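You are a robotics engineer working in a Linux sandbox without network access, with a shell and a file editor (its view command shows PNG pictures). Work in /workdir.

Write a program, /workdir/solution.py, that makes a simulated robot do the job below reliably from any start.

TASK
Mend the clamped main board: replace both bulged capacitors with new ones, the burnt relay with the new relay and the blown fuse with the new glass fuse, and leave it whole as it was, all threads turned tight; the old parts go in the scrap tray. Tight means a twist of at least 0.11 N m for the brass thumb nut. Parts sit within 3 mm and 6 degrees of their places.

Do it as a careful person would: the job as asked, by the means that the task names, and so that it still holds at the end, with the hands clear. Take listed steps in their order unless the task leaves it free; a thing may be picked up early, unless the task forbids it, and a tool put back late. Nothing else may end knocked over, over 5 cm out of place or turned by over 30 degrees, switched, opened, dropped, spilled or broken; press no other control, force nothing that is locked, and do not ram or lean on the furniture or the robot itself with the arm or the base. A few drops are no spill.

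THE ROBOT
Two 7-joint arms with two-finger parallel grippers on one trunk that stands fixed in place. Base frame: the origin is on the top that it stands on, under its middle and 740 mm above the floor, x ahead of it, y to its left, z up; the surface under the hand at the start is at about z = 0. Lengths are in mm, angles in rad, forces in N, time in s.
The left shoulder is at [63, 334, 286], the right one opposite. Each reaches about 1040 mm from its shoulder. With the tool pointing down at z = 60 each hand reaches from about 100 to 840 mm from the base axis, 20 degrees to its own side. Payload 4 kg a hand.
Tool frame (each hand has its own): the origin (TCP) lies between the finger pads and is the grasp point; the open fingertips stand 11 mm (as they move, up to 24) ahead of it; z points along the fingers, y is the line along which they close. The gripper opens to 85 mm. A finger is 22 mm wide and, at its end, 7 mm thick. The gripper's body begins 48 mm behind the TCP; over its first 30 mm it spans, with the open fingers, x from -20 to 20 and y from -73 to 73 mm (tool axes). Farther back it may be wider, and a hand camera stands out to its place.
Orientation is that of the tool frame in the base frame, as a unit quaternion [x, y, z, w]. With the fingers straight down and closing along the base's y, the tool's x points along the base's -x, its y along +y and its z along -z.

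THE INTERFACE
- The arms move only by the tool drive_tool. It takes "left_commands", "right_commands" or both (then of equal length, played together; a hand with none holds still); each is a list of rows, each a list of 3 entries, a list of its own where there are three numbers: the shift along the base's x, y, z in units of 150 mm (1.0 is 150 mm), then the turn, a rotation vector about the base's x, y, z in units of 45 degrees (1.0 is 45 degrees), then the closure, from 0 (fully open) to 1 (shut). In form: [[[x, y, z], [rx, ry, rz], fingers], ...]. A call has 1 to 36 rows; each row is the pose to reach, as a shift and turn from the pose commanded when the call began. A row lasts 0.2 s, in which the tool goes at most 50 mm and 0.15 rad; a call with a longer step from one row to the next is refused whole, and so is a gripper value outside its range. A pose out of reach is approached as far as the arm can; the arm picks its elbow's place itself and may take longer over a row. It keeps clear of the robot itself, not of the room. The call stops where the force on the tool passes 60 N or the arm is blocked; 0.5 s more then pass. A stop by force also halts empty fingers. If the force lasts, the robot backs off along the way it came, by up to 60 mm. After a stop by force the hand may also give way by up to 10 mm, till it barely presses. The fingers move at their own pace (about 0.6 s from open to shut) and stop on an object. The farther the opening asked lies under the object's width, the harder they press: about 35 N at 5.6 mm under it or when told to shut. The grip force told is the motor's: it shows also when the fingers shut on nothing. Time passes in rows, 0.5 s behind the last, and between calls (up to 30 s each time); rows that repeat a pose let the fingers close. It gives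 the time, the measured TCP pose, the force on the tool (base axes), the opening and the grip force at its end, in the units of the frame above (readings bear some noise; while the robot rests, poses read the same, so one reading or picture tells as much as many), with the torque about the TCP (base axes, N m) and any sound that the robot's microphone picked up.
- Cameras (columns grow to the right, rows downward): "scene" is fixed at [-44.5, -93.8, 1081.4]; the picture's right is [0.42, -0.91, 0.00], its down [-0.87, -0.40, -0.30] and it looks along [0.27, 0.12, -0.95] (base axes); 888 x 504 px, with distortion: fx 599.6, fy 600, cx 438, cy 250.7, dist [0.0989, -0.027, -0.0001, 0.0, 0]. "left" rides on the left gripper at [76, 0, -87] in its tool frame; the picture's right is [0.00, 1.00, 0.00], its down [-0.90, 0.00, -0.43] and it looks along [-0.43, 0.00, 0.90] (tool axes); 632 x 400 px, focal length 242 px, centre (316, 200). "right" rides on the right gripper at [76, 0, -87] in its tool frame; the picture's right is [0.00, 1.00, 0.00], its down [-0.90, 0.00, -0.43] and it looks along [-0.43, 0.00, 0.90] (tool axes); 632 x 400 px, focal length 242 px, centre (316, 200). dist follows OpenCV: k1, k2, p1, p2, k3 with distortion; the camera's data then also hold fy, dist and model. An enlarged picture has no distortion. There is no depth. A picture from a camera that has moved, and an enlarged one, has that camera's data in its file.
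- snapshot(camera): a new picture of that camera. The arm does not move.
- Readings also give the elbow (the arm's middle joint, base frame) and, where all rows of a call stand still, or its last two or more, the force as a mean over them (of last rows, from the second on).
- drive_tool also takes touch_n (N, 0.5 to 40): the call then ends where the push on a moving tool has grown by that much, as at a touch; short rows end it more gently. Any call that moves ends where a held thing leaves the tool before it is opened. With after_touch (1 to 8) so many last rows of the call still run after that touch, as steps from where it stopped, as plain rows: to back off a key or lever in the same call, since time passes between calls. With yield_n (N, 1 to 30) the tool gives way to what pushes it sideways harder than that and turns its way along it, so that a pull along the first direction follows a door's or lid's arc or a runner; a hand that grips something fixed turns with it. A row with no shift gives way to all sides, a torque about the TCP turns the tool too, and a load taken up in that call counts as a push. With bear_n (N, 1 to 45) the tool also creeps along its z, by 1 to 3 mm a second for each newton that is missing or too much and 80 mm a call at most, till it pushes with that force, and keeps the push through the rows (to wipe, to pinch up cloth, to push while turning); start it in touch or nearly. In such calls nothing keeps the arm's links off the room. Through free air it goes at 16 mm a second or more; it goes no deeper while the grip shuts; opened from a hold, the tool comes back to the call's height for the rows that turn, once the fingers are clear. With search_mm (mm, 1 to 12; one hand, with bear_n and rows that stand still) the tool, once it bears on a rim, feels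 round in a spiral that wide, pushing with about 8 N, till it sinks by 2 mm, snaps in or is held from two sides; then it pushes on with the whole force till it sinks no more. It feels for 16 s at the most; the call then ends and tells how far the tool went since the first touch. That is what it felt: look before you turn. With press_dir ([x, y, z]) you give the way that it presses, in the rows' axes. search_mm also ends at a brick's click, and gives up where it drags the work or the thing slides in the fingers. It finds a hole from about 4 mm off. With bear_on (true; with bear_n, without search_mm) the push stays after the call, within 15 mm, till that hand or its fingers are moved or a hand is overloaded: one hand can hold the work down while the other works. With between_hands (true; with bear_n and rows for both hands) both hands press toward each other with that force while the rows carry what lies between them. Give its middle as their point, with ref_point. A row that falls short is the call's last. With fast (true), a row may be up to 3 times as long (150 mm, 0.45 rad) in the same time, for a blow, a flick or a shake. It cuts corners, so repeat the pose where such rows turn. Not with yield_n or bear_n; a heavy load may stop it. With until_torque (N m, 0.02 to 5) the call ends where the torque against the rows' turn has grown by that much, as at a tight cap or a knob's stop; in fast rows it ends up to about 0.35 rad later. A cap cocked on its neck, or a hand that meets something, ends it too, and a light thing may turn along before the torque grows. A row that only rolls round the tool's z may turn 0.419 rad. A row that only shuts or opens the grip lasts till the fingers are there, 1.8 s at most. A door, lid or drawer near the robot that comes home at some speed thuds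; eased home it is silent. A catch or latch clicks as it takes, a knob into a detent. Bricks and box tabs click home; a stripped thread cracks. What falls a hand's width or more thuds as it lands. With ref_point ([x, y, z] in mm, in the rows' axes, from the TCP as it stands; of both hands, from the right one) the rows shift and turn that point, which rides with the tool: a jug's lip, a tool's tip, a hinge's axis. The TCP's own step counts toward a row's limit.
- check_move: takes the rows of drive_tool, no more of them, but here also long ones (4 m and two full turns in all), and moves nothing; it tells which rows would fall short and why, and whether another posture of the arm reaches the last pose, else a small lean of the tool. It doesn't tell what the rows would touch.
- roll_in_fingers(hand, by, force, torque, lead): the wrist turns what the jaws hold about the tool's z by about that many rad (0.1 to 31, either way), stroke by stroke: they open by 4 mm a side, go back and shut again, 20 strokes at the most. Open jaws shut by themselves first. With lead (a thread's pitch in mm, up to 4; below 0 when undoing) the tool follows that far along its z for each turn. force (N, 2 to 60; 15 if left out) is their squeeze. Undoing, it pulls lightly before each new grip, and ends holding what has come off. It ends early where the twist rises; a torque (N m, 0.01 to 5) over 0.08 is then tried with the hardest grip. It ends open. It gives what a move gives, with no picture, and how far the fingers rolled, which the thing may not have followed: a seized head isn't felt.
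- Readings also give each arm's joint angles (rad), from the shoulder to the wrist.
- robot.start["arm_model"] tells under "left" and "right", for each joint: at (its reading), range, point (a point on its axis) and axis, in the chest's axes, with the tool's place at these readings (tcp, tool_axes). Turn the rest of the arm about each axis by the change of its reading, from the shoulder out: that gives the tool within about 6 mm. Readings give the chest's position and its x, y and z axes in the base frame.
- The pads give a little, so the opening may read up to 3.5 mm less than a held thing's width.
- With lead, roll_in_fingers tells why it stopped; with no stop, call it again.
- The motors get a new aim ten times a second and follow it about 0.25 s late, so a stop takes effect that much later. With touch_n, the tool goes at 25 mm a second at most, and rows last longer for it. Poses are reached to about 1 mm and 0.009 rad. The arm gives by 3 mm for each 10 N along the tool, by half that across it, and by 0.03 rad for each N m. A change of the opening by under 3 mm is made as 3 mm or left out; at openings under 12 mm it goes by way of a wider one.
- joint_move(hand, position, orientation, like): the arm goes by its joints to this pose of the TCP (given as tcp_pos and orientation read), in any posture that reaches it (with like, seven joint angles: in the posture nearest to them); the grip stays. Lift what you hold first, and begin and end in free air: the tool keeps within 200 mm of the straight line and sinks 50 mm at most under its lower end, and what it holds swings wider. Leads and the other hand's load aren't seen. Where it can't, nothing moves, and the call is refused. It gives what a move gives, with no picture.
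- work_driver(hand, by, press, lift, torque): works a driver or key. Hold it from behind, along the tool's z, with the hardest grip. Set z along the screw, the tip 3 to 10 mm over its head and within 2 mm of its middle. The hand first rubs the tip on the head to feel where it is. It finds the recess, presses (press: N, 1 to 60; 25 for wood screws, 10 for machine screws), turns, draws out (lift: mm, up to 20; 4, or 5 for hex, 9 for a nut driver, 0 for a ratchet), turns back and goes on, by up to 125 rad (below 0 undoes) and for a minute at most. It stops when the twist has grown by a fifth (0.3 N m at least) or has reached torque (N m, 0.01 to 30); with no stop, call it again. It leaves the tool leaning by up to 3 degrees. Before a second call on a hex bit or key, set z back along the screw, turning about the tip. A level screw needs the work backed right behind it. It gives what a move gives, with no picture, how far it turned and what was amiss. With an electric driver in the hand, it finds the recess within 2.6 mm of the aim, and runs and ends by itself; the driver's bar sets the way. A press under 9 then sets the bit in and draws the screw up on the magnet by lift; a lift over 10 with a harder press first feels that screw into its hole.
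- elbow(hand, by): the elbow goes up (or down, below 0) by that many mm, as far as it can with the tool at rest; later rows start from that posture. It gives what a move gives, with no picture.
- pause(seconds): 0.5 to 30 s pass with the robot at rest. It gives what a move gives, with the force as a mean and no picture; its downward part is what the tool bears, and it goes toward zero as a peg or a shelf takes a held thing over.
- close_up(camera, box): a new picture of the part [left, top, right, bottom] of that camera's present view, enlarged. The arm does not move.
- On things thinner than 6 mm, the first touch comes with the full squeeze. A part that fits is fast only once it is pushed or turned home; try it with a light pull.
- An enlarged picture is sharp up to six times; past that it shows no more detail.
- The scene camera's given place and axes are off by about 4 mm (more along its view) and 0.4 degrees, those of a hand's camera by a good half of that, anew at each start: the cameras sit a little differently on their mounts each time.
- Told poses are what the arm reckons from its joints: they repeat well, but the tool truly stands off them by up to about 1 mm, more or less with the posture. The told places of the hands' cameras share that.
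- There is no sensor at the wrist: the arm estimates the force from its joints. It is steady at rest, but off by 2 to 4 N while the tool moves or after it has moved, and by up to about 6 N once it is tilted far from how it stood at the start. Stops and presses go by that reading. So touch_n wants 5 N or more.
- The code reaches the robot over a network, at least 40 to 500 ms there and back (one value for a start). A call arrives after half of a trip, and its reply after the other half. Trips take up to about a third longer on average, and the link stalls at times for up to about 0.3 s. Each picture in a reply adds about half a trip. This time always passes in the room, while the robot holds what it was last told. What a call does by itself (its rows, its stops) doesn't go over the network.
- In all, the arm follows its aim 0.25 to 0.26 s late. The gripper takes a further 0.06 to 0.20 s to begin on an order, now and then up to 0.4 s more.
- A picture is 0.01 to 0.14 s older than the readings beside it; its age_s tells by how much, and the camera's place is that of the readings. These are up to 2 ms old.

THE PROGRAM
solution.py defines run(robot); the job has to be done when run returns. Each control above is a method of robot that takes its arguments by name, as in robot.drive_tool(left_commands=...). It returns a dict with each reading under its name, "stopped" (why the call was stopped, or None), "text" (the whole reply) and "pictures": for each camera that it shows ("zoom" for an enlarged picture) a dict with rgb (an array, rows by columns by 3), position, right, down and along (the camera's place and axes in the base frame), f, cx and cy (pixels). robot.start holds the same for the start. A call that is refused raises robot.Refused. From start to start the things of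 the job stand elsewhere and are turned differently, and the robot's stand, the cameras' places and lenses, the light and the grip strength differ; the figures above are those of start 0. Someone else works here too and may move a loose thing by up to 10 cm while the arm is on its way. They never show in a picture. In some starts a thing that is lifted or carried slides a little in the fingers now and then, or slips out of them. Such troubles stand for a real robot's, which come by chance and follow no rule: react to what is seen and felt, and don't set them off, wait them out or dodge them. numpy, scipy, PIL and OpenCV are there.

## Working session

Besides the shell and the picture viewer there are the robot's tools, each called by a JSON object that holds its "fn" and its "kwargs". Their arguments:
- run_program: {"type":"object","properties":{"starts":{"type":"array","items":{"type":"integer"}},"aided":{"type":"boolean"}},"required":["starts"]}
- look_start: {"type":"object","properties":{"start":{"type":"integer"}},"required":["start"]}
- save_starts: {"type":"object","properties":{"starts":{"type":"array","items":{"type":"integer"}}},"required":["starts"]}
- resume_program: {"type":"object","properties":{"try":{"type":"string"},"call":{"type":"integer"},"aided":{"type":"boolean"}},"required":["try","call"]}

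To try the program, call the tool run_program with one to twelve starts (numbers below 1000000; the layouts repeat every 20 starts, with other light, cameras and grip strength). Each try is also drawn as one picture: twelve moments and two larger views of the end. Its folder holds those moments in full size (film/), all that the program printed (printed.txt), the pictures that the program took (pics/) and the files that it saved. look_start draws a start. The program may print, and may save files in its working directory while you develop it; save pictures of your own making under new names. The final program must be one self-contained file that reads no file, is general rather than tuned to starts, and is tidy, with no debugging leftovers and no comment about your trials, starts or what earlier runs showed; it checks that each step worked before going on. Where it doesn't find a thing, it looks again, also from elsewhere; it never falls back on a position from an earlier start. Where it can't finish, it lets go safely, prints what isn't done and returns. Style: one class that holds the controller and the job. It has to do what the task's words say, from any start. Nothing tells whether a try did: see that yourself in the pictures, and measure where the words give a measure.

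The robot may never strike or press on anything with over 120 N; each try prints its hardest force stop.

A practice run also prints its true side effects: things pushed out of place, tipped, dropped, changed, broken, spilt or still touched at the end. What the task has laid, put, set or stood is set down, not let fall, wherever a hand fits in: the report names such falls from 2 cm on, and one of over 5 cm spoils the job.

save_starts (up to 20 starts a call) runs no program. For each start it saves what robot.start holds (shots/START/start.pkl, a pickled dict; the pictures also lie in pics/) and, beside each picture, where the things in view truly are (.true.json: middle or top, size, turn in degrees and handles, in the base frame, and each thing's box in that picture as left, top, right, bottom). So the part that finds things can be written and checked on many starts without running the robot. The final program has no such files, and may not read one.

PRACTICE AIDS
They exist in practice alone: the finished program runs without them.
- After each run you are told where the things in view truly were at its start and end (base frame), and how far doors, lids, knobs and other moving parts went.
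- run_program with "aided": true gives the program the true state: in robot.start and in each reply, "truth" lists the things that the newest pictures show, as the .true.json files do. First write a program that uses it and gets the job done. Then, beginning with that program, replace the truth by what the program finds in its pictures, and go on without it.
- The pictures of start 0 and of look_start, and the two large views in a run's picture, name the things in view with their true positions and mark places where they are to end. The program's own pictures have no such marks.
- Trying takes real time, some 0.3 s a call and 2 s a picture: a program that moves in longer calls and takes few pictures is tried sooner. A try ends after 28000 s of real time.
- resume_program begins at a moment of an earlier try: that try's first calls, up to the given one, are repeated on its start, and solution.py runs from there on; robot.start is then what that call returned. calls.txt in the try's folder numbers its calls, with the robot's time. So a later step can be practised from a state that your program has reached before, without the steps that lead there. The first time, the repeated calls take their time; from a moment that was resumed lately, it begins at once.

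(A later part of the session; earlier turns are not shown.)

{"fn": "run_program", "kwargs": {"starts": [472,473,474,475,476,477,478,479,480,481,482,483]}}

```text
start 472: the program ran to its end; ended at 1563 s after 570 calls; force stops 0; side effects: none; picture: runs/031_start472/film.png
truly, at the start (base frame, mm): shield cover middle [190.0, 80.0, 60.0], turned -90.0 degrees; filter capacitor middle [65.0, -68.0, 11.0], turned -139.0 degrees; filter capacitor middle [107.0, -146.0, 11.0], turned -156.0 degrees; relay middle [98.0, -234.0, 7.0], turned 35.0 degrees; glass fuse middle [144.0, -180.0, 31.0], turned -90.0 degrees; brass thumb nut middle [190.0, 169.0, 90.0], turned -90.0 degrees; brass thumb nut middle [190.0, -9.0, 90.0], turned -90.0 degrees; blown fuse middle [141.0, 80.0, 46.0], turned -90.0 degrees; scrap top [320.0, 330.0, 4.0], turned -90.0 degrees; main board leaflet middle [468.0, 25.0, 133.0], turned -78.0 degrees; lock ring middle [380.0, 515.0, 6.0], turned -90.0 degrees; scrap tray middle [320.0, 330.0, 14.0], turned -90.0 degrees; six-pole ring middle [235.0, 520.0, 21.0], turned -90.0 degrees; magnet sleeve middle [380.0, 590.0, 15.0], turned -90.0 degrees; button board middle [311.0, 630.0, 28.0], turned -90.0 degrees; purity ring middle [235.0, 590.0, 21.0], turned -90.0 degrees
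truly, at the end (base frame, mm): shield cover middle [190.0, 80.0, 59.0], turned -90.0 degrees; filter capacitor middle [190.0, 62.0, 52.0], turned -90.0 degrees; filter capacitor middle [190.0, 134.0, 52.0], turned -90.0 degrees; glass fuse middle [141.0, 80.0, 46.0], turned 90.0 degrees; brass thumb nut middle [190.0, 169.0, 90.0], turned 61.0 degrees; brass thumb nut middle [190.0, -9.0, 90.0], turned 63.0 degrees; bulged capacitor middle [311.0, 336.0, 15.0], turned -8.0 degrees; bulged capacitor middle [369.0, 327.0, 23.0], turned 13.0 degrees; burnt relay middle [286.0, 308.0, 11.0], turned -91.0 degrees; blown fuse middle [278.0, 357.0, 7.0], turned -45.0 degrees; scrap top [320.0, 330.0, 4.0], turned -90.0 degrees; lock ring middle [380.0, 515.0, 6.0], turned -90.0 degrees; magnet sleeve middle [380.0, 590.0, 15.0], turned -90.0 degrees; television leaflet middle [529.0, 680.0, 133.0], turned -90.0 degrees; button board middle [311.0, 630.0, 28.0], turned -90.0 degrees; six-pole ring middle [235.0, 520.0, 21.0], turned -90.0 degrees
The board is mended.

start 473: the program ran to its end; ended at 1442 s after 577 calls; force stops 0; side effects: none; picture: runs/031_start473/film.png
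truly, at the start (base frame, mm): shield cover middle [240.0, 30.0, 60.0], turned -90.0 degrees; filter capacitor middle [445.0, -247.0, 11.0], turned 5.0 degrees; filter capacitor middle [292.0, -190.0, 11.0], turned 88.0 degrees; relay middle [195.0, -126.0, 7.0], turned -63.0 degrees; brass thumb nut middle [240.0, 119.0, 90.0], turned -90.0 degrees; brass thumb nut middle [240.0, -59.0, 90.0], turned -90.0 degrees; blown fuse middle [191.0, 30.0, 46.0], turned -90.0 degrees; scrap top [370.0, 280.0, 4.0], turned -90.0 degrees; scrap tray middle [370.0, 280.0, 14.0], turned -90.0 degrees; main board leaflet middle [572.0, 84.0, 133.0], turned -91.0 degrees; lock ring middle [430.0, 465.0, 6.0], turned -90.0 degrees; six-pole ring middle [285.0, 470.0, 21.0], turned -90.0 degrees; four-pole ring middle [205.0, 470.0, 21.0], turned -90.0 degrees; magnet sleeve middle [430.0, 540.0, 15.0], turned -90.0 degrees; purity ring middle [285.0, 540.0, 21.0], turned -90.0 degrees
truly, at the end (base frame, mm): shield cover middle [239.0, 31.0, 59.0], turned -90.0 degrees; filter capacitor middle [240.0, 12.0, 52.0], turned -90.0 degrees; filter capacitor middle [240.0, 48.0, 52.0], turned -90.0 degrees; filter capacitor middle [240.0, 84.0, 52.0], turned -90.0 degrees; relay middle [240.0, -24.0, 45.0], turned -90.0 degrees; glass fuse middle [191.0, 30.0, 46.0], turned 90.0 degrees; brass thumb nut middle [240.0, -59.0, 90.0], turned -120.0 degrees; bulged capacitor middle [388.0, 262.0, 15.0], turned -179.0 degrees; bulged capacitor middle [335.0, 277.0, 15.0], turned -137.0 degrees; burnt relay middle [412.0, 306.0, 20.0], turned -45.0 degrees; blown fuse middle [371.0, 307.0, 7.0], turned -45.0 degrees; scrap top [370.0, 280.0, 4.0], turned -90.0 degrees; button board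 middle [361.0, 580.0, 28.0], turned -90.0 degrees; six-pole ring middle [285.0, 470.0, 21.0], turned -90.0 degrees; purity ring middle [285.0, 540.0, 21.0], turned -90.0 degrees; magnet sleeve middle [430.0, 540.0, 15.0], turned -90.0 degrees
The board is mended.

start 474: the program ran to its end; ended at 1341 s after 530 calls; force stops 0; side effects: none; picture: runs/031_start474/film.png
truly, at the start (base frame, mm): shield cover middle [290.0, 30.0, 60.0], turned -90.0 degrees; filter capacitor middle [469.0, -59.0, 11.0], turned -22.0 degrees; filter capacitor middle [182.0, -246.0, 11.0], turned -144.0 degrees; relay middle [327.0, -172.0, 7.0], turned -65.0 degrees; glass fuse middle [244.0, -230.0, 31.0], turned -90.0 degrees; brass thumb nut middle [290.0, 119.0, 90.0], turned -90.0 degrees; brass thumb nut middle [290.0, -59.0, 90.0], turned -90.0 degrees; blown fuse middle [241.0, 30.0, 46.0], turned -90.0 degrees; scrap top [420.0, 280.0, 4.0], turned -90.0 degrees; main board leaflet middle [619.0, -44.0, 133.0], turned -89.0 degrees; scrap tray middle [420.0, 280.0, 14.0], turned -90.0 degrees; six-pole ring middle [335.0, 470.0, 21.0], turned -90.0 degrees; lock ring middle [480.0, 465.0, 6.0], turned -90.0 degrees; four-pole ring middle [255.0, 470.0, 21.0], turned -90.0 degrees
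truly, at the end (base frame, mm): shield cover middle [290.0, 30.0, 59.0], turned -90.0 degrees; filter capacitor middle [290.0, 12.0, 52.0], turned -90.0 degrees; filter capacitor middle [290.0, 48.0, 52.0], turned -90.0 degrees; filter capacitor middle [290.0, 84.0, 52.0], turned -90.0 degrees; relay middle [290.0, -24.0, 45.0], turned -90.0 degrees; glass fuse middle [241.0, 30.0, 46.0], turned 90.0 degrees; brass thumb nut middle [290.0, 119.0, 90.0], turned -92.0 degrees; brass thumb nut middle [290.0, -59.0, 90.0], turned -90.0 degrees; bulged capacitor middle [401.0, 255.0, 15.0], turned 0.0 degrees; bulged capacitor middle [448.0, 303.0, 15.0], turned 84.0 degrees; burnt relay middle [462.0, 252.0, 20.0], turned 0.0 degrees; blown fuse middle [376.0, 305.0, 7.0], turned -45.0 degrees; scrap top [420.0, 280.0, 4.0], turned -90.0 degrees; six-pole ring middle [335.0, 470.0, 21.0], turned -90.0 degrees; purity ring middle [335.0, 540.0, 21.0], turned -90.0 degrees; button board middle [411.0, 580.0, 28.0], turned -90.0 degrees
The board is mended.

start 475: the program ran to its end; ended at 1802 s after 644 calls; force stops 0; side effects: none; picture: runs/031_start475/film.png
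truly, at the start (base frame, mm): shield cover middle [190.0, 130.0, 60.0], turned -90.0 degrees; filter capacitor middle [55.0, 119.0, 11.0], turned -136.0 degrees; filter capacitor middle [315.0, -203.0, 11.0], turned 150.0 degrees; relay middle [156.0, -194.0, 7.0], turned -22.0 degrees; glass fuse middle [144.0, -130.0, 31.0], turned -90.0 degrees; brass thumb nut middle [190.0, 219.0, 90.0], turned -90.0 degrees; brass thumb nut middle [190.0, 41.0, 90.0], turned -90.0 degrees; blown fuse middle [141.0, 130.0, 46.0], turned -90.0 degrees; scrap top [320.0, 380.0, 4.0], turned -90.0 degrees; main board leaflet middle [482.0, 49.0, 133.0], turned -81.0 degrees; lock ring middle [380.0, 565.0, 6.0], turned -90.0 degrees; scrap tray middle [320.0, 380.0, 14.0], turned -90.0 degrees; six-pole ring middle [235.0, 570.0, 21.0], turned -90.0 degrees; magnet sleeve middle [380.0, 640.0, 15.0], turned -90.0 degrees; button board middle [311.0, 680.0, 28.0], turned -90.0 degrees; purity ring middle [235.0, 640.0, 21.0], turned -90.0 degrees
truly, at the end (base frame, mm): shield cover middle [190.0, 130.0, 59.0], turned -90.0 degrees; filter capacitor middle [190.0, 112.0, 52.0], turned -90.0 degrees; filter capacitor middle [190.0, 184.0, 53.0], turned -90.0 degrees; relay middle [190.0, 76.0, 45.0], turned -90.0 degrees; glass fuse middle [141.0, 130.0, 46.0], turned 90.0 degrees; brass thumb nut middle [190.0, 219.0, 90.0], turned 24.0 degrees; brass thumb nut middle [190.0, 41.0, 90.0], turned 25.0 degrees; bulged capacitor middle [274.0, 401.0, 15.0], turned 170.0 degrees; bulged capacitor middle [321.0, 382.0, 15.0], turned -91.0 degrees; burnt relay middle [362.0, 353.0, 20.0], turned -45.0 degrees; blown fuse middle [363.0, 406.0, 7.0], turned 0.0 degrees; scrap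 top [320.0, 380.0, 4.0], turned -90.0 degrees; lock ring middle [380.0, 565.0, 6.0], turned -90.0 degrees; scrap tray middle [320.0, 380.0, 14.0], turned -90.0 degrees; six-pole ring middle [235.0, 570.0, 21.0], turned -90.0 degrees; magnet sleeve middle [380.0, 640.0, 15.0], turned -90.0 degrees
The board is mended.

start 476: the program ran to its end; ended at 1527 s after 621 calls; force stops 0; side effects: none; picture: runs/031_start476/film.png
truly, at the start (base frame, mm): shield cover middle [240.0, 30.0, 60.0], turned -90.0 degrees; filter capacitor middle [293.0, -137.0, 14.0], turned -42.0 degrees; filter capacitor middle [98.0, -121.0, 11.0], turned 121.0 degrees; relay middle [445.0, -269.0, 7.0], turned 122.0 degrees; glass fuse middle [194.0, -230.0, 31.0], turned -90.0 degrees; brass thumb nut middle [240.0, 119.0, 90.0], turned -90.0 degrees; brass thumb nut middle [240.0, -59.0, 90.0], turned -90.0 degrees; blown fuse middle [191.0, 30.0, 46.0], turned -90.0 degrees; scrap top [370.0, 280.0, 4.0], turned -90.0 degrees; main board leaflet middle [538.0, -13.0, 133.0], turned -89.0 degrees; scrap tray middle [370.0, 280.0, 14.0], turned -90.0 degrees
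truly, at the end (base frame, mm): shield cover middle [240.0, 30.0, 59.0], turned -90.0 degrees; glass fuse middle [191.0, 30.0, 46.0], turned 90.0 degrees; brass thumb nut middle [240.0, 119.0, 90.0], turned -123.0 degrees; brass thumb nut middle [240.0, -59.0, 90.0], turned 42.0 degrees; bulged capacitor middle [342.0, 256.0, 15.0], turned -177.0 degrees; bulged capacitor middle [394.0, 287.0, 15.0], turned 0.0 degrees; burnt relay middle [360.0, 300.0, 11.0], turned -10.0 degrees; blown fuse middle [411.0, 256.0, 7.0], turned 90.0 degrees; scrap top [370.0, 280.0, 4.0], turned -90.0 degrees; button board middle [361.0, 580.0, 28.0], turned -90.0 degrees; six-pole ring middle [285.0, 470.0, 21.0], turned -90.0 degrees; purity ring middle [285.0, 540.0, 21.0], turned -90.0 degrees; magnet sleeve middle [430.0, 540.0, 15.0], turned -90.0 degrees; lock ring middle [430.0, 465.0, 6.0], turned -90.0 degrees; television leaflet middle [578.0, 630.0, 133.0], turned -90.0 degrees; four-pole ring middle [285.0, 610.0, 21.0], turned -90.0 degrees
Trouble: the left nut slipped out of the right hand.
Trouble: the right hand closed to 0.0 mm on the left nut.
The board is mended.

start 477: the program ran to its end; ended at 1520 s after 538 calls; force stops 0; side effects: none; picture: runs/031_start477/film.png
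truly, at the start (base frame, mm): shield cover middle [290.0, 80.0, 60.0], turned -90.0 degrees; filter capacitor middle [156.0, 39.0, 11.0], turned 135.0 degrees; filter capacitor middle [478.0, -74.0, 11.0], turned 29.0 degrees; relay middle [295.0, -223.0, 7.0], turned 172.0 degrees; glass fuse middle [244.0, -180.0, 31.0], turned -90.0 degrees; brass thumb nut middle [290.0, 169.0, 90.0], turned -90.0 degrees; brass thumb nut middle [290.0, -9.0, 90.0], turned -90.0 degrees; bulged capacitor middle [290.0, 134.0, 52.0], turned -90.0 degrees; blown fuse middle [241.0, 80.0, 46.0], turned -90.0 degrees; scrap top [420.0, 330.0, 4.0], turned -90.0 degrees; main board leaflet middle [619.0, 35.0, 133.0], turned -90.0 degrees; lock ring middle [480.0, 515.0, 6.0], turned -90.0 degrees; six-pole ring middle [335.0, 520.0, 21.0], turned -90.0 degrees; scrap tray middle [420.0, 330.0, 14.0], turned -90.0 degrees; magnet sleeve middle [480.0, 590.0, 15.0], turned -90.0 degrees; button board middle [411.0, 630.0, 28.0], turned -90.0 degrees
truly, at the end (base frame, mm): shield cover middle [291.0, 80.0, 59.0], turned -90.0 degrees; filter capacitor middle [290.0, 62.0, 52.0], turned -90.0 degrees; filter capacitor middle [290.0, 98.0, 52.0], turned -90.0 degrees; filter capacitor middle [290.0, 134.0, 52.0], turned -90.0 degrees; glass fuse middle [241.0, 79.0, 46.0], turned 90.0 degrees; brass thumb nut middle [290.0, 169.0, 90.0], turned 153.0 degrees; brass thumb nut middle [290.0, -9.0, 90.0], turned -80.0 degrees; bulged capacitor middle [401.0, 301.0, 15.0], turned -2.0 degrees; bulged capacitor middle [419.0, 346.0, 15.0], turned 38.0 degrees; burnt relay middle [453.0, 316.0, 11.0], turned -79.0 degrees; blown fuse middle [378.0, 357.0, 7.0], turned 1.0 degrees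; scrap top [420.0, 330.0, 4.0], turned -90.0 degrees; six-pole ring middle [335.0, 520.0, 21.0], turned -90.0 degrees; purity ring middle [335.0, 590.0, 21.0], turned -90.0 degrees; four-pole ring middle [255.0, 520.0, 21.0], turned -90.0 degrees; button board middle [411.0, 630.0, 28.0], turned -90.0 degrees
The board is mended.

start 478: the program ran to its end; ended at 1661 s after 576 calls; force stops 0; side effects: none; picture: runs/031_start478/film.png
truly, at the start (base frame, mm): shield cover middle [290.0, 130.0, 60.0], turned -90.0 degrees; filter capacitor middle [297.0, -73.0, 11.0], turned -41.0 degrees; filter capacitor middle [211.0, -1.0, 11.0], turned -93.0 degrees; relay middle [173.0, 71.0, 7.0], turned -83.0 degrees; glass fuse middle [244.0, -130.0, 31.0], turned -90.0 degrees; brass thumb nut middle [290.0, 219.0, 90.0], turned -90.0 degrees; brass thumb nut middle [290.0, 41.0, 90.0], turned -90.0 degrees; blown fuse middle [241.0, 130.0, 46.0], turned -90.0 degrees; scrap top [420.0, 380.0, 4.0], turned -90.0 degrees; main board leaflet middle [541.0, 60.0, 133.0], turned -89.0 degrees; scrap tray middle [420.0, 380.0, 14.0], turned -90.0 degrees; six-pole ring middle [335.0, 570.0, 21.0], turned -90.0 degrees; lock ring middle [480.0, 565.0, 6.0], turned -90.0 degrees; magnet sleeve middle [480.0, 640.0, 15.0], turned -90.0 degrees; purity ring middle [335.0, 640.0, 21.0], turned -90.0 degrees; four-pole ring middle [255.0, 570.0, 21.0], turned -90.0 degrees
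truly, at the end (base frame, mm): shield cover middle [290.0, 131.0, 59.0], turned -90.0 degrees; glass fuse middle [241.0, 130.0, 46.0], turned 90.0 degrees; brass thumb nut middle [290.0, 219.0, 90.0], turned 173.0 degrees; brass thumb nut middle [290.0, 41.0, 90.0], turned -157.0 degrees; bulged capacitor middle [397.0, 353.0, 15.0], turned 180.0 degrees; bulged capacitor middle [444.0, 398.0, 15.0], turned -1.0 degrees; burnt relay middle [457.0, 358.0, 11.0], turned -53.0 degrees; blown fuse middle [376.0, 407.0, 7.0], turned -90.0 degrees; scrap top [420.0, 380.0, 4.0], turned -90.0 degrees; six-pole ring middle [335.0, 570.0, 21.0], turned -90.0 degrees; scrap tray middle [420.0, 380.0, 14.0], turned -90.0 degrees; four-pole ring middle [255.0, 570.0, 21.0], turned -90.0 degrees; purity ring middle [335.0, 640.0, 21.0], turned -90.0 degrees; lock ring middle [480.0, 565.0, 6.0], turned -90.0 degrees; button board middle [411.0, 680.0, 28.0], turned -90.0 degrees; six-pole ring middle [255.0, 640.0, 21.0], turned -90.0 degrees
Trouble: the first new capacitor slipped out of the right hand.
Trouble: the right nut slipped out of the right hand.
The board is mended.

start 479: the program ran to its end; ended at 1350 s after 497 calls; force stops 0; side effects: none; picture: runs/031_start479/film.png
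truly, at the start (base frame, mm): shield cover middle [290.0, 80.0, 60.0], turned -90.0 degrees; filter capacitor middle [155.0, 56.0, 11.0], turned 165.0 degrees; filter capacitor middle [207.0, -114.0, 11.0], turned -78.0 degrees; relay middle [248.0, -268.0, 7.0], turned -167.0 degrees; glass fuse middle [244.0, -180.0, 31.0], turned -90.0 degrees; brass thumb nut middle [290.0, 169.0, 90.0], turned -90.0 degrees; brass thumb nut middle [290.0, -9.0, 90.0], turned -90.0 degrees; blown fuse middle [241.0, 80.0, 46.0], turned -90.0 degrees; scrap top [420.0, 330.0, 4.0], turned -90.0 degrees; main board leaflet middle [588.0, -60.0, 133.0], turned -82.0 degrees; scrap tray middle [420.0, 330.0, 14.0], turned -90.0 degrees; six-pole ring middle [335.0, 520.0, 21.0], turned -90.0 degrees; lock ring middle [480.0, 515.0, 6.0], turned -90.0 degrees; four-pole ring middle [255.0, 520.0, 21.0], turned -90.0 degrees; purity ring middle [335.0, 590.0, 21.0], turned -90.0 degrees; magnet sleeve middle [480.0, 590.0, 15.0], turned -90.0 degrees
truly, at the end (base frame, mm): shield cover middle [291.0, 81.0, 59.0], turned -90.0 degrees; filter capacitor middle [290.0, 62.0, 52.0], turned -90.0 degrees; filter capacitor middle [290.0, 134.0, 52.0], turned -90.0 degrees; relay middle [290.0, 26.0, 45.0], turned -90.0 degrees; glass fuse middle [241.0, 80.0, 46.0], turned 90.0 degrees; brass thumb nut middle [290.0, 169.0, 90.0], turned 134.0 degrees; brass thumb nut middle [290.0, -9.0, 90.0], turned -85.0 degrees; bulged capacitor middle [380.0, 308.0, 15.0], turned -1.0 degrees; bulged capacitor middle [443.0, 324.0, 15.0], turned 45.0 degrees; burnt relay middle [400.0, 356.0, 20.0], turned -45.0 degrees; blown fuse middle [465.0, 356.0, 7.0], turned -90.0 degrees; scrap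 top [420.0, 330.0, 4.0], turned -90.0 degrees; six-pole ring middle [335.0, 520.0, 21.0], turned -90.0 degrees; purity ring middle [335.0, 590.0, 21.0], turned -90.0 degrees; four-pole ring middle [255.0, 520.0, 21.0], turned -90.0 degrees; button board middle [411.0, 630.0, 28.0], turned -90.0 degrees
The board is mended.

start 480: the program ran to its end; ended at 1445 s after 562 calls; force stops 0; side effects: none; picture: runs/031_start480/film.png
truly, at the start (base frame, mm): shield cover middle [240.0, 30.0, 60.0], turned -90.0 degrees; filter capacitor middle [309.0, -311.0, 11.0], turned 36.0 degrees; filter capacitor middle [134.0, -269.0, 11.0], turned 42.0 degrees; relay middle [196.0, -131.0, 7.0], turned 106.0 degrees; glass fuse middle [194.0, -230.0, 31.0], turned -90.0 degrees; brass thumb nut middle [240.0, 119.0, 90.0], turned -90.0 degrees; brass thumb nut middle [240.0, -59.0, 90.0], turned -90.0 degrees; blown fuse middle [191.0, 30.0, 46.0], turned -90.0 degrees; scrap top [370.0, 280.0, 4.0], turned -90.0 degrees; main board leaflet middle [516.0, -33.0, 133.0], turned -98.0 degrees; scrap tray middle [370.0, 280.0, 14.0], turned -90.0 degrees; lock ring middle [430.0, 465.0, 6.0], turned -90.0 degrees; six-pole ring middle [285.0, 470.0, 21.0], turned -90.0 degrees; four-pole ring middle [205.0, 470.0, 21.0], turned -90.0 degrees; magnet sleeve middle [430.0, 540.0, 15.0], turned -90.0 degrees; purity ring middle [285.0, 540.0, 21.0], turned -90.0 degrees
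truly, at the end (base frame, mm): shield cover middle [239.0, 30.0, 59.0], turned -90.0 degrees; relay middle [240.0, -24.0, 45.0], turned -90.0 degrees; glass fuse middle [191.0, 30.0, 46.0], turned 90.0 degrees; brass thumb nut middle [240.0, 119.0, 90.0], turned -98.0 degrees; brass thumb nut middle [240.0, -59.0, 90.0], turned 150.0 degrees; bulged capacitor middle [356.0, 250.0, 15.0], turned 1.0 degrees; bulged capacitor middle [379.0, 294.0, 15.0], turned 44.0 degrees; burnt relay middle [411.0, 253.0, 20.0], turned -45.0 degrees; blown fuse middle [326.0, 305.0, 7.0], turned -90.0 degrees; scrap top [370.0, 280.0, 4.0], turned -90.0 degrees; button board middle [361.0, 580.0, 28.0], turned -90.0 degrees; six-pole ring middle [285.0, 470.0, 21.0], turned -90.0 degrees; purity ring middle [285.0, 540.0, 21.0], turned -90.0 degrees; magnet sleeve middle [430.0, 540.0, 15.0], turned -90.0 degrees; lock ring middle [430.0, 465.0, 6.0], turned -90.0 degrees; television leaflet middle [578.0, 630.0, 133.0], turned -90.0 degrees
Trouble: the right hand closed to 0.0 mm on the right nut.
The board is mended.

start 481: the program ran to its end; ended at 1436 s after 526 calls; force stops 0; side effects: none; picture: runs/031_start481/film.png
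truly, at the start (base frame, mm): shield cover middle [290.0, 130.0, 60.0], turned -90.0 degrees; filter capacitor middle [469.0, -77.0, 11.0], turned 155.0 degrees; filter capacitor middle [158.0, -30.0, 11.0], turned 28.0 degrees; relay middle [377.0, -66.0, 7.0], turned -126.0 degrees; glass fuse middle [244.0, -130.0, 31.0], turned -90.0 degrees; brass thumb nut middle [290.0, 219.0, 90.0], turned -90.0 degrees; brass thumb nut middle [290.0, 41.0, 90.0], turned -90.0 degrees; blown fuse middle [241.0, 130.0, 46.0], turned -90.0 degrees; scrap top [420.0, 380.0, 4.0], turned -90.0 degrees; main board leaflet middle [620.0, 27.0, 133.0], turned -88.0 degrees; scrap tray middle [420.0, 380.0, 14.0], turned -90.0 degrees; six-pole ring middle [335.0, 570.0, 21.0], turned -90.0 degrees; lock ring middle [480.0, 565.0, 6.0], turned -90.0 degrees; four-pole ring middle [255.0, 570.0, 21.0], turned -90.0 degrees; purity ring middle [335.0, 640.0, 21.0], turned -90.0 degrees; magnet sleeve middle [480.0, 640.0, 15.0], turned -90.0 degrees
truly, at the end (base frame, mm): shield cover middle [290.0, 130.0, 59.0], turned -90.0 degrees; filter capacitor middle [290.0, 112.0, 52.0], turned -90.0 degrees; relay middle [290.0, 76.0, 45.0], turned -90.0 degrees; glass fuse middle [241.0, 130.0, 46.0], turned 90.0 degrees; brass thumb nut middle [290.0, 219.0, 90.0], turned -129.0 degrees; brass thumb nut middle [290.0, 41.0, 90.0], turned -90.0 degrees; bulged capacitor middle [397.0, 352.0, 15.0], turned -179.0 degrees; bulged capacitor middle [464.0, 378.0, 15.0], turned -135.0 degrees; burnt relay middle [400.0, 407.0, 20.0], turned -45.0 degrees; blown fuse middle [442.0, 354.0, 7.0], turned -1.0 degrees; scrap top [420.0, 380.0, 4.0], turned -90.0 degrees; six-pole ring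 middle [335.0, 570.0, 21.0], turned -90.0 degrees; scrap tray middle [420.0, 380.0, 14.0], turned -90.0 degrees; four-pole ring middle [255.0, 570.0, 21.0], turned -90.0 degrees; purity ring middle [335.0, 640.0, 21.0], turned -90.0 degrees; lock ring middle [480.0, 565.0, 6.0], turned -90.0 degrees
The board is mended.

start 482: the program ran to its end; ended at 1789 s after 713 calls; force stops 0; side effects: none; picture: runs/031_start482/film.png
truly, at the start (base frame, mm): shield cover middle [190.0, 80.0, 60.0], turned -90.0 degrees; filter capacitor middle [318.0, -220.0, 11.0], turned -88.0 degrees; filter capacitor middle [88.0, -160.0, 11.0], turned 125.0 degrees; relay middle [100.0, -61.0, 7.0], turned -79.0 degrees; glass fuse middle [144.0, -180.0, 31.0], turned -90.0 degrees; brass thumb nut middle [190.0, 169.0, 90.0], turned -90.0 degrees; brass thumb nut middle [190.0, -9.0, 90.0], turned -90.0 degrees; blown fuse middle [141.0, 80.0, 46.0], turned -90.0 degrees; scrap top [320.0, 330.0, 4.0], turned -90.0 degrees; main board leaflet middle [497.0, 15.0, 133.0], turned -82.0 degrees; television leaflet middle [528.0, 680.0, 133.0], turned -90.0 degrees; lock ring middle [380.0, 515.0, 6.0], turned -90.0 degrees; magnet sleeve middle [380.0, 590.0, 15.0], turned -90.0 degrees; button board middle [311.0, 630.0, 28.0], turned -90.0 degrees; scrap tray middle [320.0, 330.0, 14.0], turned -90.0 degrees; six-pole ring middle [235.0, 520.0, 21.0], turned -90.0 degrees
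truly, at the end (base frame, mm): shield cover middle [189.0, 80.0, 59.0], turned -90.0 degrees; filter capacitor middle [190.0, 134.0, 52.0], turned -90.0 degrees; glass fuse middle [141.0, 80.0, 46.0], turned 90.0 degrees; brass thumb nut middle [190.0, 169.0, 90.0], turned -89.0 degrees; brass thumb nut middle [190.0, -9.0, 90.0], turned 60.0 degrees; bulged capacitor middle [296.0, 298.0, 15.0], turned 180.0 degrees; bulged capacitor middle [325.0, 357.0, 15.0], turned -136.0 degrees; burnt relay middle [341.0, 303.0, 20.0], turned -45.0 degrees; blown fuse middle [278.0, 356.0, 7.0], turned 0.0 degrees; scrap top [320.0, 330.0, 4.0], turned -90.0 degrees; lock ring middle [380.0, 515.0, 6.0], turned -90.0 degrees; magnet sleeve middle [380.0, 590.0, 15.0], turned -90.0 degrees; television leaflet middle [528.0, 680.0, 133.0], turned -90.0 degrees; button board middle [311.0, 630.0, 28.0], turned -90.0 degrees; six-pole ring middle [235.0, 520.0, 21.0], turned -90.0 degrees; purity ring middle [235.0, 590.0, 21.0], turned -90.0 degrees
Trouble: the first new capacitor slipped out of the left hand.
Trouble: the cover catches on something.
The board is mended.

start 483: the program ran to its end; ended at 1549 s after 574 calls; force stops 0; side effects: none; picture: runs/031_start483/film.png
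truly, at the start (base frame, mm): shield cover middle [240.0, 80.0, 60.0], turned -90.0 degrees; filter capacitor middle [126.0, -8.0, 11.0], turned -33.0 degrees; filter capacitor middle [108.0, -70.0, 11.0], turned -129.0 degrees; relay middle [292.0, -261.0, 7.0], turned -105.0 degrees; glass fuse middle [194.0, -180.0, 31.0], turned -90.0 degrees; brass thumb nut middle [240.0, 169.0, 90.0], turned -90.0 degrees; brass thumb nut middle [240.0, -9.0, 90.0], turned -90.0 degrees; blown fuse middle [191.0, 80.0, 46.0], turned -90.0 degrees; scrap top [370.0, 330.0, 4.0], turned -90.0 degrees; main board leaflet middle [537.0, -10.0, 133.0], turned -91.0 degrees; scrap tray middle [370.0, 330.0, 14.0], turned -90.0 degrees; lock ring middle [430.0, 515.0, 6.0], turned -90.0 degrees; six-pole ring middle [285.0, 520.0, 21.0], turned -90.0 degrees; magnet sleeve middle [430.0, 590.0, 15.0], turned -90.0 degrees; purity ring middle [285.0, 590.0, 21.0], turned -90.0 degrees; button board middle [361.0, 630.0, 28.0], turned -90.0 degrees
truly, at the end (base frame, mm): shield cover middle [239.0, 80.0, 59.0], turned -90.0 degrees; brass thumb nut middle [240.0, -9.0, 90.0], turned -153.0 degrees; bulged capacitor middle [360.0, 335.0, 15.0], turned -10.0 degrees; bulged capacitor middle [420.0, 304.0, 23.0], turned -24.0 degrees; burnt relay middle [413.0, 358.0, 20.0], turned 0.0 degrees; blown fuse middle [327.0, 356.0, 7.0], turned -45.0 degrees; scrap top [370.0, 330.0, 4.0], turned -90.0 degrees; six-pole ring middle [285.0, 520.0, 21.0], turned -90.0 degrees; lock ring middle [430.0, 515.0, 6.0], turned -90.0 degrees; button board middle [361.0, 630.0, 28.0], turned -90.0 degrees; purity ring middle [285.0, 590.0, 21.0], turned -90.0 degrees; magnet sleeve middle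 [430.0, 590.0, 15.0], turned -90.0 degrees; four-pole ring middle [205.0, 520.0, 21.0], turned -90.0 degrees; scrap tray middle [370.0, 330.0, 14.0], turned -90.0 degrees; television leaflet middle [579.0, 680.0, 133.0], turned -90.0 degrees; four-pole ring middle [285.0, 660.0, 21.0], turned -90.0 degrees
Trouble: the right nut slipped out of the right hand.
The board is mended.
```

```bash
cd /workdir && ls runs | tail -15 && cmp job.py solution.py && wc -l solution.py && ls runs/031_start483
```

```text
028_start470
029_start470
030_start470
031_start472
031_start473
031_start474
031_start475
031_start476
031_start477
031_start478
031_start479
031_start480
031_start481
031_start482
031_start483
2384 solution.py
calls.txt
film
film.png
pics
printed.txt
solution.py
```

View /workdir/runs/031_start483/film.png

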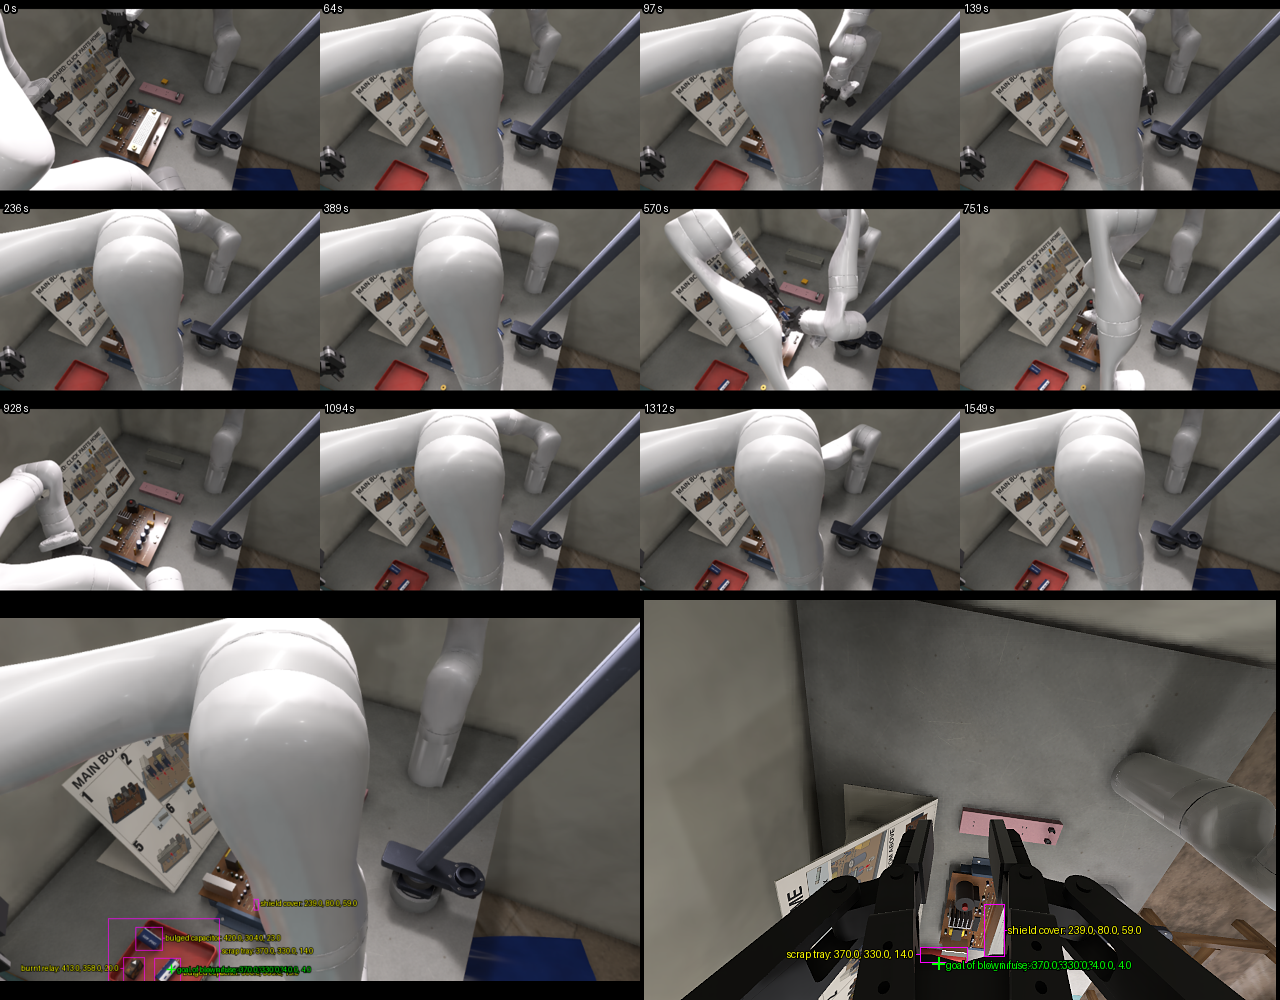

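```bash
cd /workdir && for s in 473 476 478 480 482 483; do echo "== $s"; cat runs/031_start$s/printed.txt | cut -c1-220 | head -60; done; ls runs/031_start483/film; ls runs/031_start483/pics | wc -l; cmp runs/031_start483/solution.py solution.py
```

```text
== 473
The board is mended.
== 476
Trouble: the left nut slipped out of the right hand.
Trouble: the right hand closed to 0.0 mm on the left nut.
The board is mended.
== 478
Trouble: the first new capacitor slipped out of the right hand.
Trouble: the right nut slipped out of the right hand.
The board is mended.
== 480
Trouble: the right hand closed to 0.0 mm on the right nut.
The board is mended.
== 482
Trouble: the first new capacitor slipped out of the left hand.
Trouble: the cover catches on something.
The board is mended.
== 483
Trouble: the right nut slipped out of the right hand.
The board is mended.
00_0s.png
01_64s.png
02_97s.png
03_139s.png
04_236s.png
05_389s.png
06_570s.png
07_751s.png
08_928s.png
09_1094s.png
10_1312s.png
11_1549s.png
242
```

```bash
cd /workdir && cat mont.py | head -40; ls runs/031_start483/pics/*.png | tail -45; tail -30 runs/031_start483/calls.txt | cut -c1-200
```

```text
import sys
from PIL import Image, ImageDraw
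def mont(files,out,cols=2,w=None):
    ims=[Image.open(f).convert('RGB') for f in files]
    if w: ims=[i.resize((w,int(i.height*w/i.width)),Image.LANCZOS) for i in ims]
    W=max(i.width for i in ims);H=max(i.height for i in ims)
    m=Image.new('RGB',(W*cols,H*((len(ims)+cols-1)//cols)))
    for k,(i,f) in enumerate(zip(ims,files)):
        ImageDraw.Draw(i).text((3,3),'/'.join(f.split('/')[-2:]),fill=(255,255,0))
        m.paste(i,((k%cols)*W,(k//cols)*H))
    m.save(out)
if __name__=='__main__':
    a=sys.argv[1:]
    mont(a[3:],a[0],int(a[1]),int(a[2]) or None)
runs/031_start483/pics/370_zoom.png
runs/031_start483/pics/379_zoom.png
runs/031_start483/pics/383_zoom.png
runs/031_start483/pics/385_zoom.png
runs/031_start483/pics/395_zoom.png
runs/031_start483/pics/402_zoom.png
runs/031_start483/pics/408_zoom.png
runs/031_start483/pics/409_zoom.png
runs/031_start483/pics/411_zoom.png
runs/031_start483/pics/417_zoom.png
runs/031_start483/pics/424_zoom.png
runs/031_start483/pics/425_zoom.png
runs/031_start483/pics/447_zoom.png
runs/031_start483/pics/450_zoom.png
runs/031_start483/pics/452_zoom.png
runs/031_start483/pics/463_zoom.png
runs/031_start483/pics/470_zoom.png
runs/031_start483/pics/474_zoom.png
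runs/031_start483/pics/478_zoom.png
runs/031_start483/pics/481_zoom.png
runs/031_start483/pics/498_zoom.png
runs/031_start483/pics/504_zoom.png
runs/031_start483/pics/508_zoom.png
runs/031_start483/pics/512_zoom.png
runs/031_start483/pics/520_zoom.png
runs/031_start483/pics/527_zoom.png
runs/031_start483/pics/530_zoom.png
runs/031_start483/pics/553_zoom.png
runs/031_start483/pics/560_zoom.png
runs/031_start483/pics/564_right.png
runs/031_start483/pics/565_left.png
runs/031_start483/pics/566_scene.png
runs/031_start483/pics/568_zoom.png
runs/031_start483/pics/570_zoom.png
runs/031_start483/pics/573_zoom.png
runs/031_start483/pics/580_zoom.png
runs/031_start483/pics/582_zoom.png
runs/031_start483/pics/587_right.png
runs/031_start483/pics/588_left.png
runs/031_start483/pics/589_scene.png
runs/031_start483/pics/592_zoom.png
runs/031_start483/pics/594_zoom.png
runs/031_start483/pics/597_zoom.png
runs/031_start483/pics/604_zoom.png
runs/031_start483/pics/609_zoom.png
545 1334.4 s drive_tool
546 1335.6 s drive_tool
547 1337.3 s drive_tool
548 1338.7 s drive_tool
549 1340.3 s drive_tool
550 1341.4 s drive_tool
551 1341.7 s close_up
552 1346.8 s joint_move
553 1351.5 s joint_move
554 1356.2 s joint_move
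555 1358.4 s joint_move
556 1358.7 s close_up
557 1360.3 s drive_tool
558 1362.5 s drive_tool
559 1367.8 s drive_tool
560 1369.3 s drive_tool
561 1370.3 s drive_tool
562 1372.3 s drive_tool
563 1373.5 s drive_tool
564 1375.0 s drive_tool
565 1377.2 s joint_move
566 1383.5 s joint_move
567 1389.8 s joint_move
568 1391.0 s joint_move
569 1393.1 s drive_tool
570 1458.6 s roll_in_fingers
571 1518.2 s roll_in_fingers
572 1543.3 s roll_in_fingers
573 1544.9 s drive_tool
574 1549.3 s joint_move
```

```bash
cd /workdir && grep -n "def " solution.py | sed -n 1,220p
```

```text
95:def pose(place=(0, 0, 0), axes=np.eye(3)):
101:def shift(x=0.0, y=0.0, z=0.0):
105:def turn(axis, degrees):
113:def twist(six):
121:def inverse(frame):
125:def carry(frame, points):
131:def difference(start, goal):
137:def norm(vectors):
141:def unit(vectors):
145:def angle_between(first, second):
149:def solid(frame, x0, x1, y0, y1, z0, z1, radius=0.0):
155:def raised(tool, height):
160:def fingertip(width):
165:def sample(image, pixels):
171:def blur(image, radius):
175:def lattice(xs, ys, z=0.0):
179:def heading_of(frame):
183:def kind_of(name):
187:def has_colour(name):
191:def middle_of(name, frame):
195:def corners_of(name, frame, spare=0.0):
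200:def extent(name, frame, direction, pins=True):
207:def lowest(name, frame, pins=True):
211:def width_of(name, frame, direction):
218:def squared(name, frame, direction):
231:def rings(half_x, half_y, radius, *heights):
239:def hull_edges(corners, tinted=1):
252:def mark_edges(loops, surface, tinted=1):
262:def end_face(height, facing=1):
266:def sleeve(radius):
268:    def surface(z, arc):
274:def oblong(x0, x1, y0, y1, pieces=1):
278:def circle(radius, step=15):
283:def patches(surface, us, vs, white):
289:def wireframe(step, body, *details):
338:    def __init__(self, robot):
371:    def call(self, control, **arguments):
376:    def tool(self, hand):
379:    def joints(self, hand):
382:    def opening(self, hand):
385:    def force(self, hand):
388:    def height(self, hand):
391:    def heard(self, *sounds):
397:    def read_arm(self, hand):
405:    def forward(self, hand, joints):
419:    def converge(self, hand, joints, goals, rounds, inset=0.0):
437:    def fill_in(tracks):
450:    def follow(self, hand, joints, tracks):
462:    def hand_shape(width):
478:    def part_shape(name):
488:    def load_shape(self, hand):
496:    def placed(shape, frames):
501:    def arm_shape(points):
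510:    def body(self, hand, joints=None, width=None):
518:    def obstacles(self, skip=()):
532:    def gaps(self, balls, skip=(), others=None):
538:        def near(middle, reach):
559:    def arm_gaps(self, hand, joints, shape, others):
569:    def rank(self, hand, options, width, skip, others, slack):
588:    def strain(ease, gap):
591:    def postures(self, hand, options, width=None, skip=(), others=None, slack=0.5, batches=8):
616:    def route(self, hand, goal):
622:        def room(joints):
628:        def free(a, b):
646:    def grow_trees(self, hand, start, goal, free):
651:        def nearest(tree, joints):
669:    def shortened(path, free):
678:    def swing(self, hand, goal, splits=2):
700:    def travel(self, hand, goal):
712:    def convey(self, hand, options, width, skip, slack):
751:    def approach(self, hand, options, width=None, skip=(), slack=0.5):
763:    def play(self, hand, way, rotation, count, dwell=0, pivot=np.zeros(3), sway=0.0, **options):
780:    def drive(self, hand, goal, pace=25.0, dwell=0, **options):
786:    def glide(self, hand, goal, pace=25.0):
798:    def move_by(self, hand, x=0.0, y=0.0, z=0.0, pace=25.0, dwell=0, **options):
801:    def set_fingers(self, hand, width):
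805:    def check_hold(self, hand):
811:    def let_go(self, hand):
818:    def apart(first, second):
825:    def told_camera(picture):
830:    def tones_of(rgb):
835:    def colour_cast(self, picture):
840:    def view_of(self, camera, picture):
848:    def look(self, camera):
851:    def enlarge(self, camera, points, margin=1.15):
867:    def project(view, points):
876:    def rays(view, pixels):
885:    def coloured(tones, colour):
895:    def board_guesses(self, views, step=5.0):
920:    def dark_spots(self, view, top, step=0.4):
937:    def grow_grid(spots, seed):
954:    def read_dots(self, view, cover):
978:    def calibrate(self, hand, sightings, cover):
982:        def parts(values):
986:        def errors(values):
995:    def place_leaflet(self, views):
1020:    def edge_map(self, view, name, middle, softness, plain=False):
1040:    def bits_in_sight(chart, frames):
1058:    def support(self, chart, frames):
1077:    def merit(self, charts, frames):
1080:    def misprint(self, view, frames):
1091:    def climb(self, levels, placing, values, width):
1106:    def best_few(self, merits, frames, count, gap):
1114:    def locate(self, views, name, starts, basis, spread, known=False):
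1125:        def levels(views, *softnesses, plain=False):
1129:        def round_(start):
1166:    def along_fuse(self, view, frame, step=0.1):
1180:    def by_disc(self, view, frame):
1187:        def change(frames, points, others):
1191:        def clearest(frames, contrasts):
1194:        def ring(radius, z, angles):
1197:        def cross(aside):
1225:    def resting_poses(kind):
1237:    def best_pose(self, views, name, middle):
1253:    def view_from(self, hand, target, distance, headings=range(0, 360, 45), slants=(14, 30, 0), skip=()):
1271:    def standing_out(self, view, name):
1281:    def blobs(self, view, name):
1291:    def lookalikes(self, name):
1293:        def alike(other):
1301:    def in_tray(self, point):
1304:    def spots_of(self, view, name):
1325:    def sightings(self, hand, name, spot):
1343:    def examine(self, name, spot):
1366:    def search(self, name):
1397:    def cover_in(self, view, guess, least):
1408:    def stray_cover(self, view):
1422:    def glance(self, hand, name):
1445:    def measure_hold(self, hand):
1474:    def sight_in_hand(self, looker, frame, name):
1483:    def find_holes(self, hand, kind, seat, step=0.1):
1497:    def off_the_clips(self, hand, step=0.1):
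1513:    def find_bulged(self):
1532:    def shows_stripe(self, name):
1544:    def tray_spots(self, hand):
1567:    def top_grips(name, frame, headings=(90, -90), depth=None):
1573:    def foot_grips(self, name, frame):
1588:    def loose_grips(self, name, frame, skew=0):
1611:    def leaning_grip(name, frame, base, pitch, roll):
1618:    def fuse_grips(self, name, frame):
1631:    def nut_grips(self, name, frame, skew):
1637:    def styles_for(self, name, frame):
1649:    def resting_postures(self, hand, others=None):
1659:    def waiting_body(self, hand):
1663:    def rest(self, hand):
1667:    def work_with(self, hand):
1670:    def free_hands(self):
1673:    def holder(self, name):
1677:    def from_above(grips):
1680:    def ways_in(self, name, grips):
1685:    def may_brush(self, name):
1690:    def effort(self, hand, options, width, skip):
1695:    def best_grip(self, name, frame, hands, styles):
1710:    def pick_up(self, name, hands, styles=None):
1723:    def get_hold_of(self, name, hands=(RIGHT, LEFT)):
1736:    def reach_for(self, name, hand, style, opening):
1760:    def pinched(name, grip):
1765:    def close_on(self, hand, name, frame):
1777:    def take(self, name, hand, style, opening):
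1789:    def put(self, hand, places):
1803:    def release(self, hand, opening, seat=None):
1810:    def clear_places(self, name, resting, near, headings):
1827:    def leeway(self, hand, tool):
1831:    def put_aside(self, hand, resting):
1838:    def layings(self, hand, spots, fault):
1850:    def clear_spots(self, hand, takers=OTHER, choice=slice(60)):
1859:    def lay_on(self, hand, spots):
1864:    def scrap(self, name):
1879:    def fetch(self, name, seat):
1881:        def serves(hand, tool):
1901:    def lay_in_the_open(self, hand, takers, styles=None):
1919:    def hand_over(self, giver, headings):
1942:    def meetings(self, giver, opening, headings):
1967:    def meet(self, giver, opening, headings):
1977:    def furnish(self, cover):
1995:    def find_board(self):
2012:    def study_cover(self, hand):
2029:    def find_spare_fuse(self):
2042:    def set_up(self):
2060:    def over_stud(self, name, tool, sense):
2073:    def spin(self, angle, follow=True, **options):
2078:    def comes_away(self):
2087:    def get_round_nut(self, name, sense):
2095:    def unscrew(self, name):
2108:    def hold_upright(self, name):
2119:    def take_nut_off(self, name):
2125:    def start_thread(self, name):
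2142:    def put_nut_on(self, name):
2166:    def slide_way(self, grip):
2173:    def lift_cover(self):
2182:    def slide_cover(self, tool):
2187:    def take_cover_off(self):
2194:    def put_cover_on(self):
2216:    def press_home(self, hand, tool, wiggle):
2221:        def aim_past_touch(depth, **options):
2240:    def plug_in(self, name, socket):
2260:    def fetch_fuse(self, name, socket):
2271:    def line_up(self, hand, tool):
2283:    def clip_in(self, name, socket):
2304:    def fit(self, name, socket):
2316:    def back_off(self):
2327:    def set_down(self, hand):
2341:    def attempt(self, step, *arguments):
2358:    def steps(self):
2372:    def mend(self):
2383:def run(robot):
```

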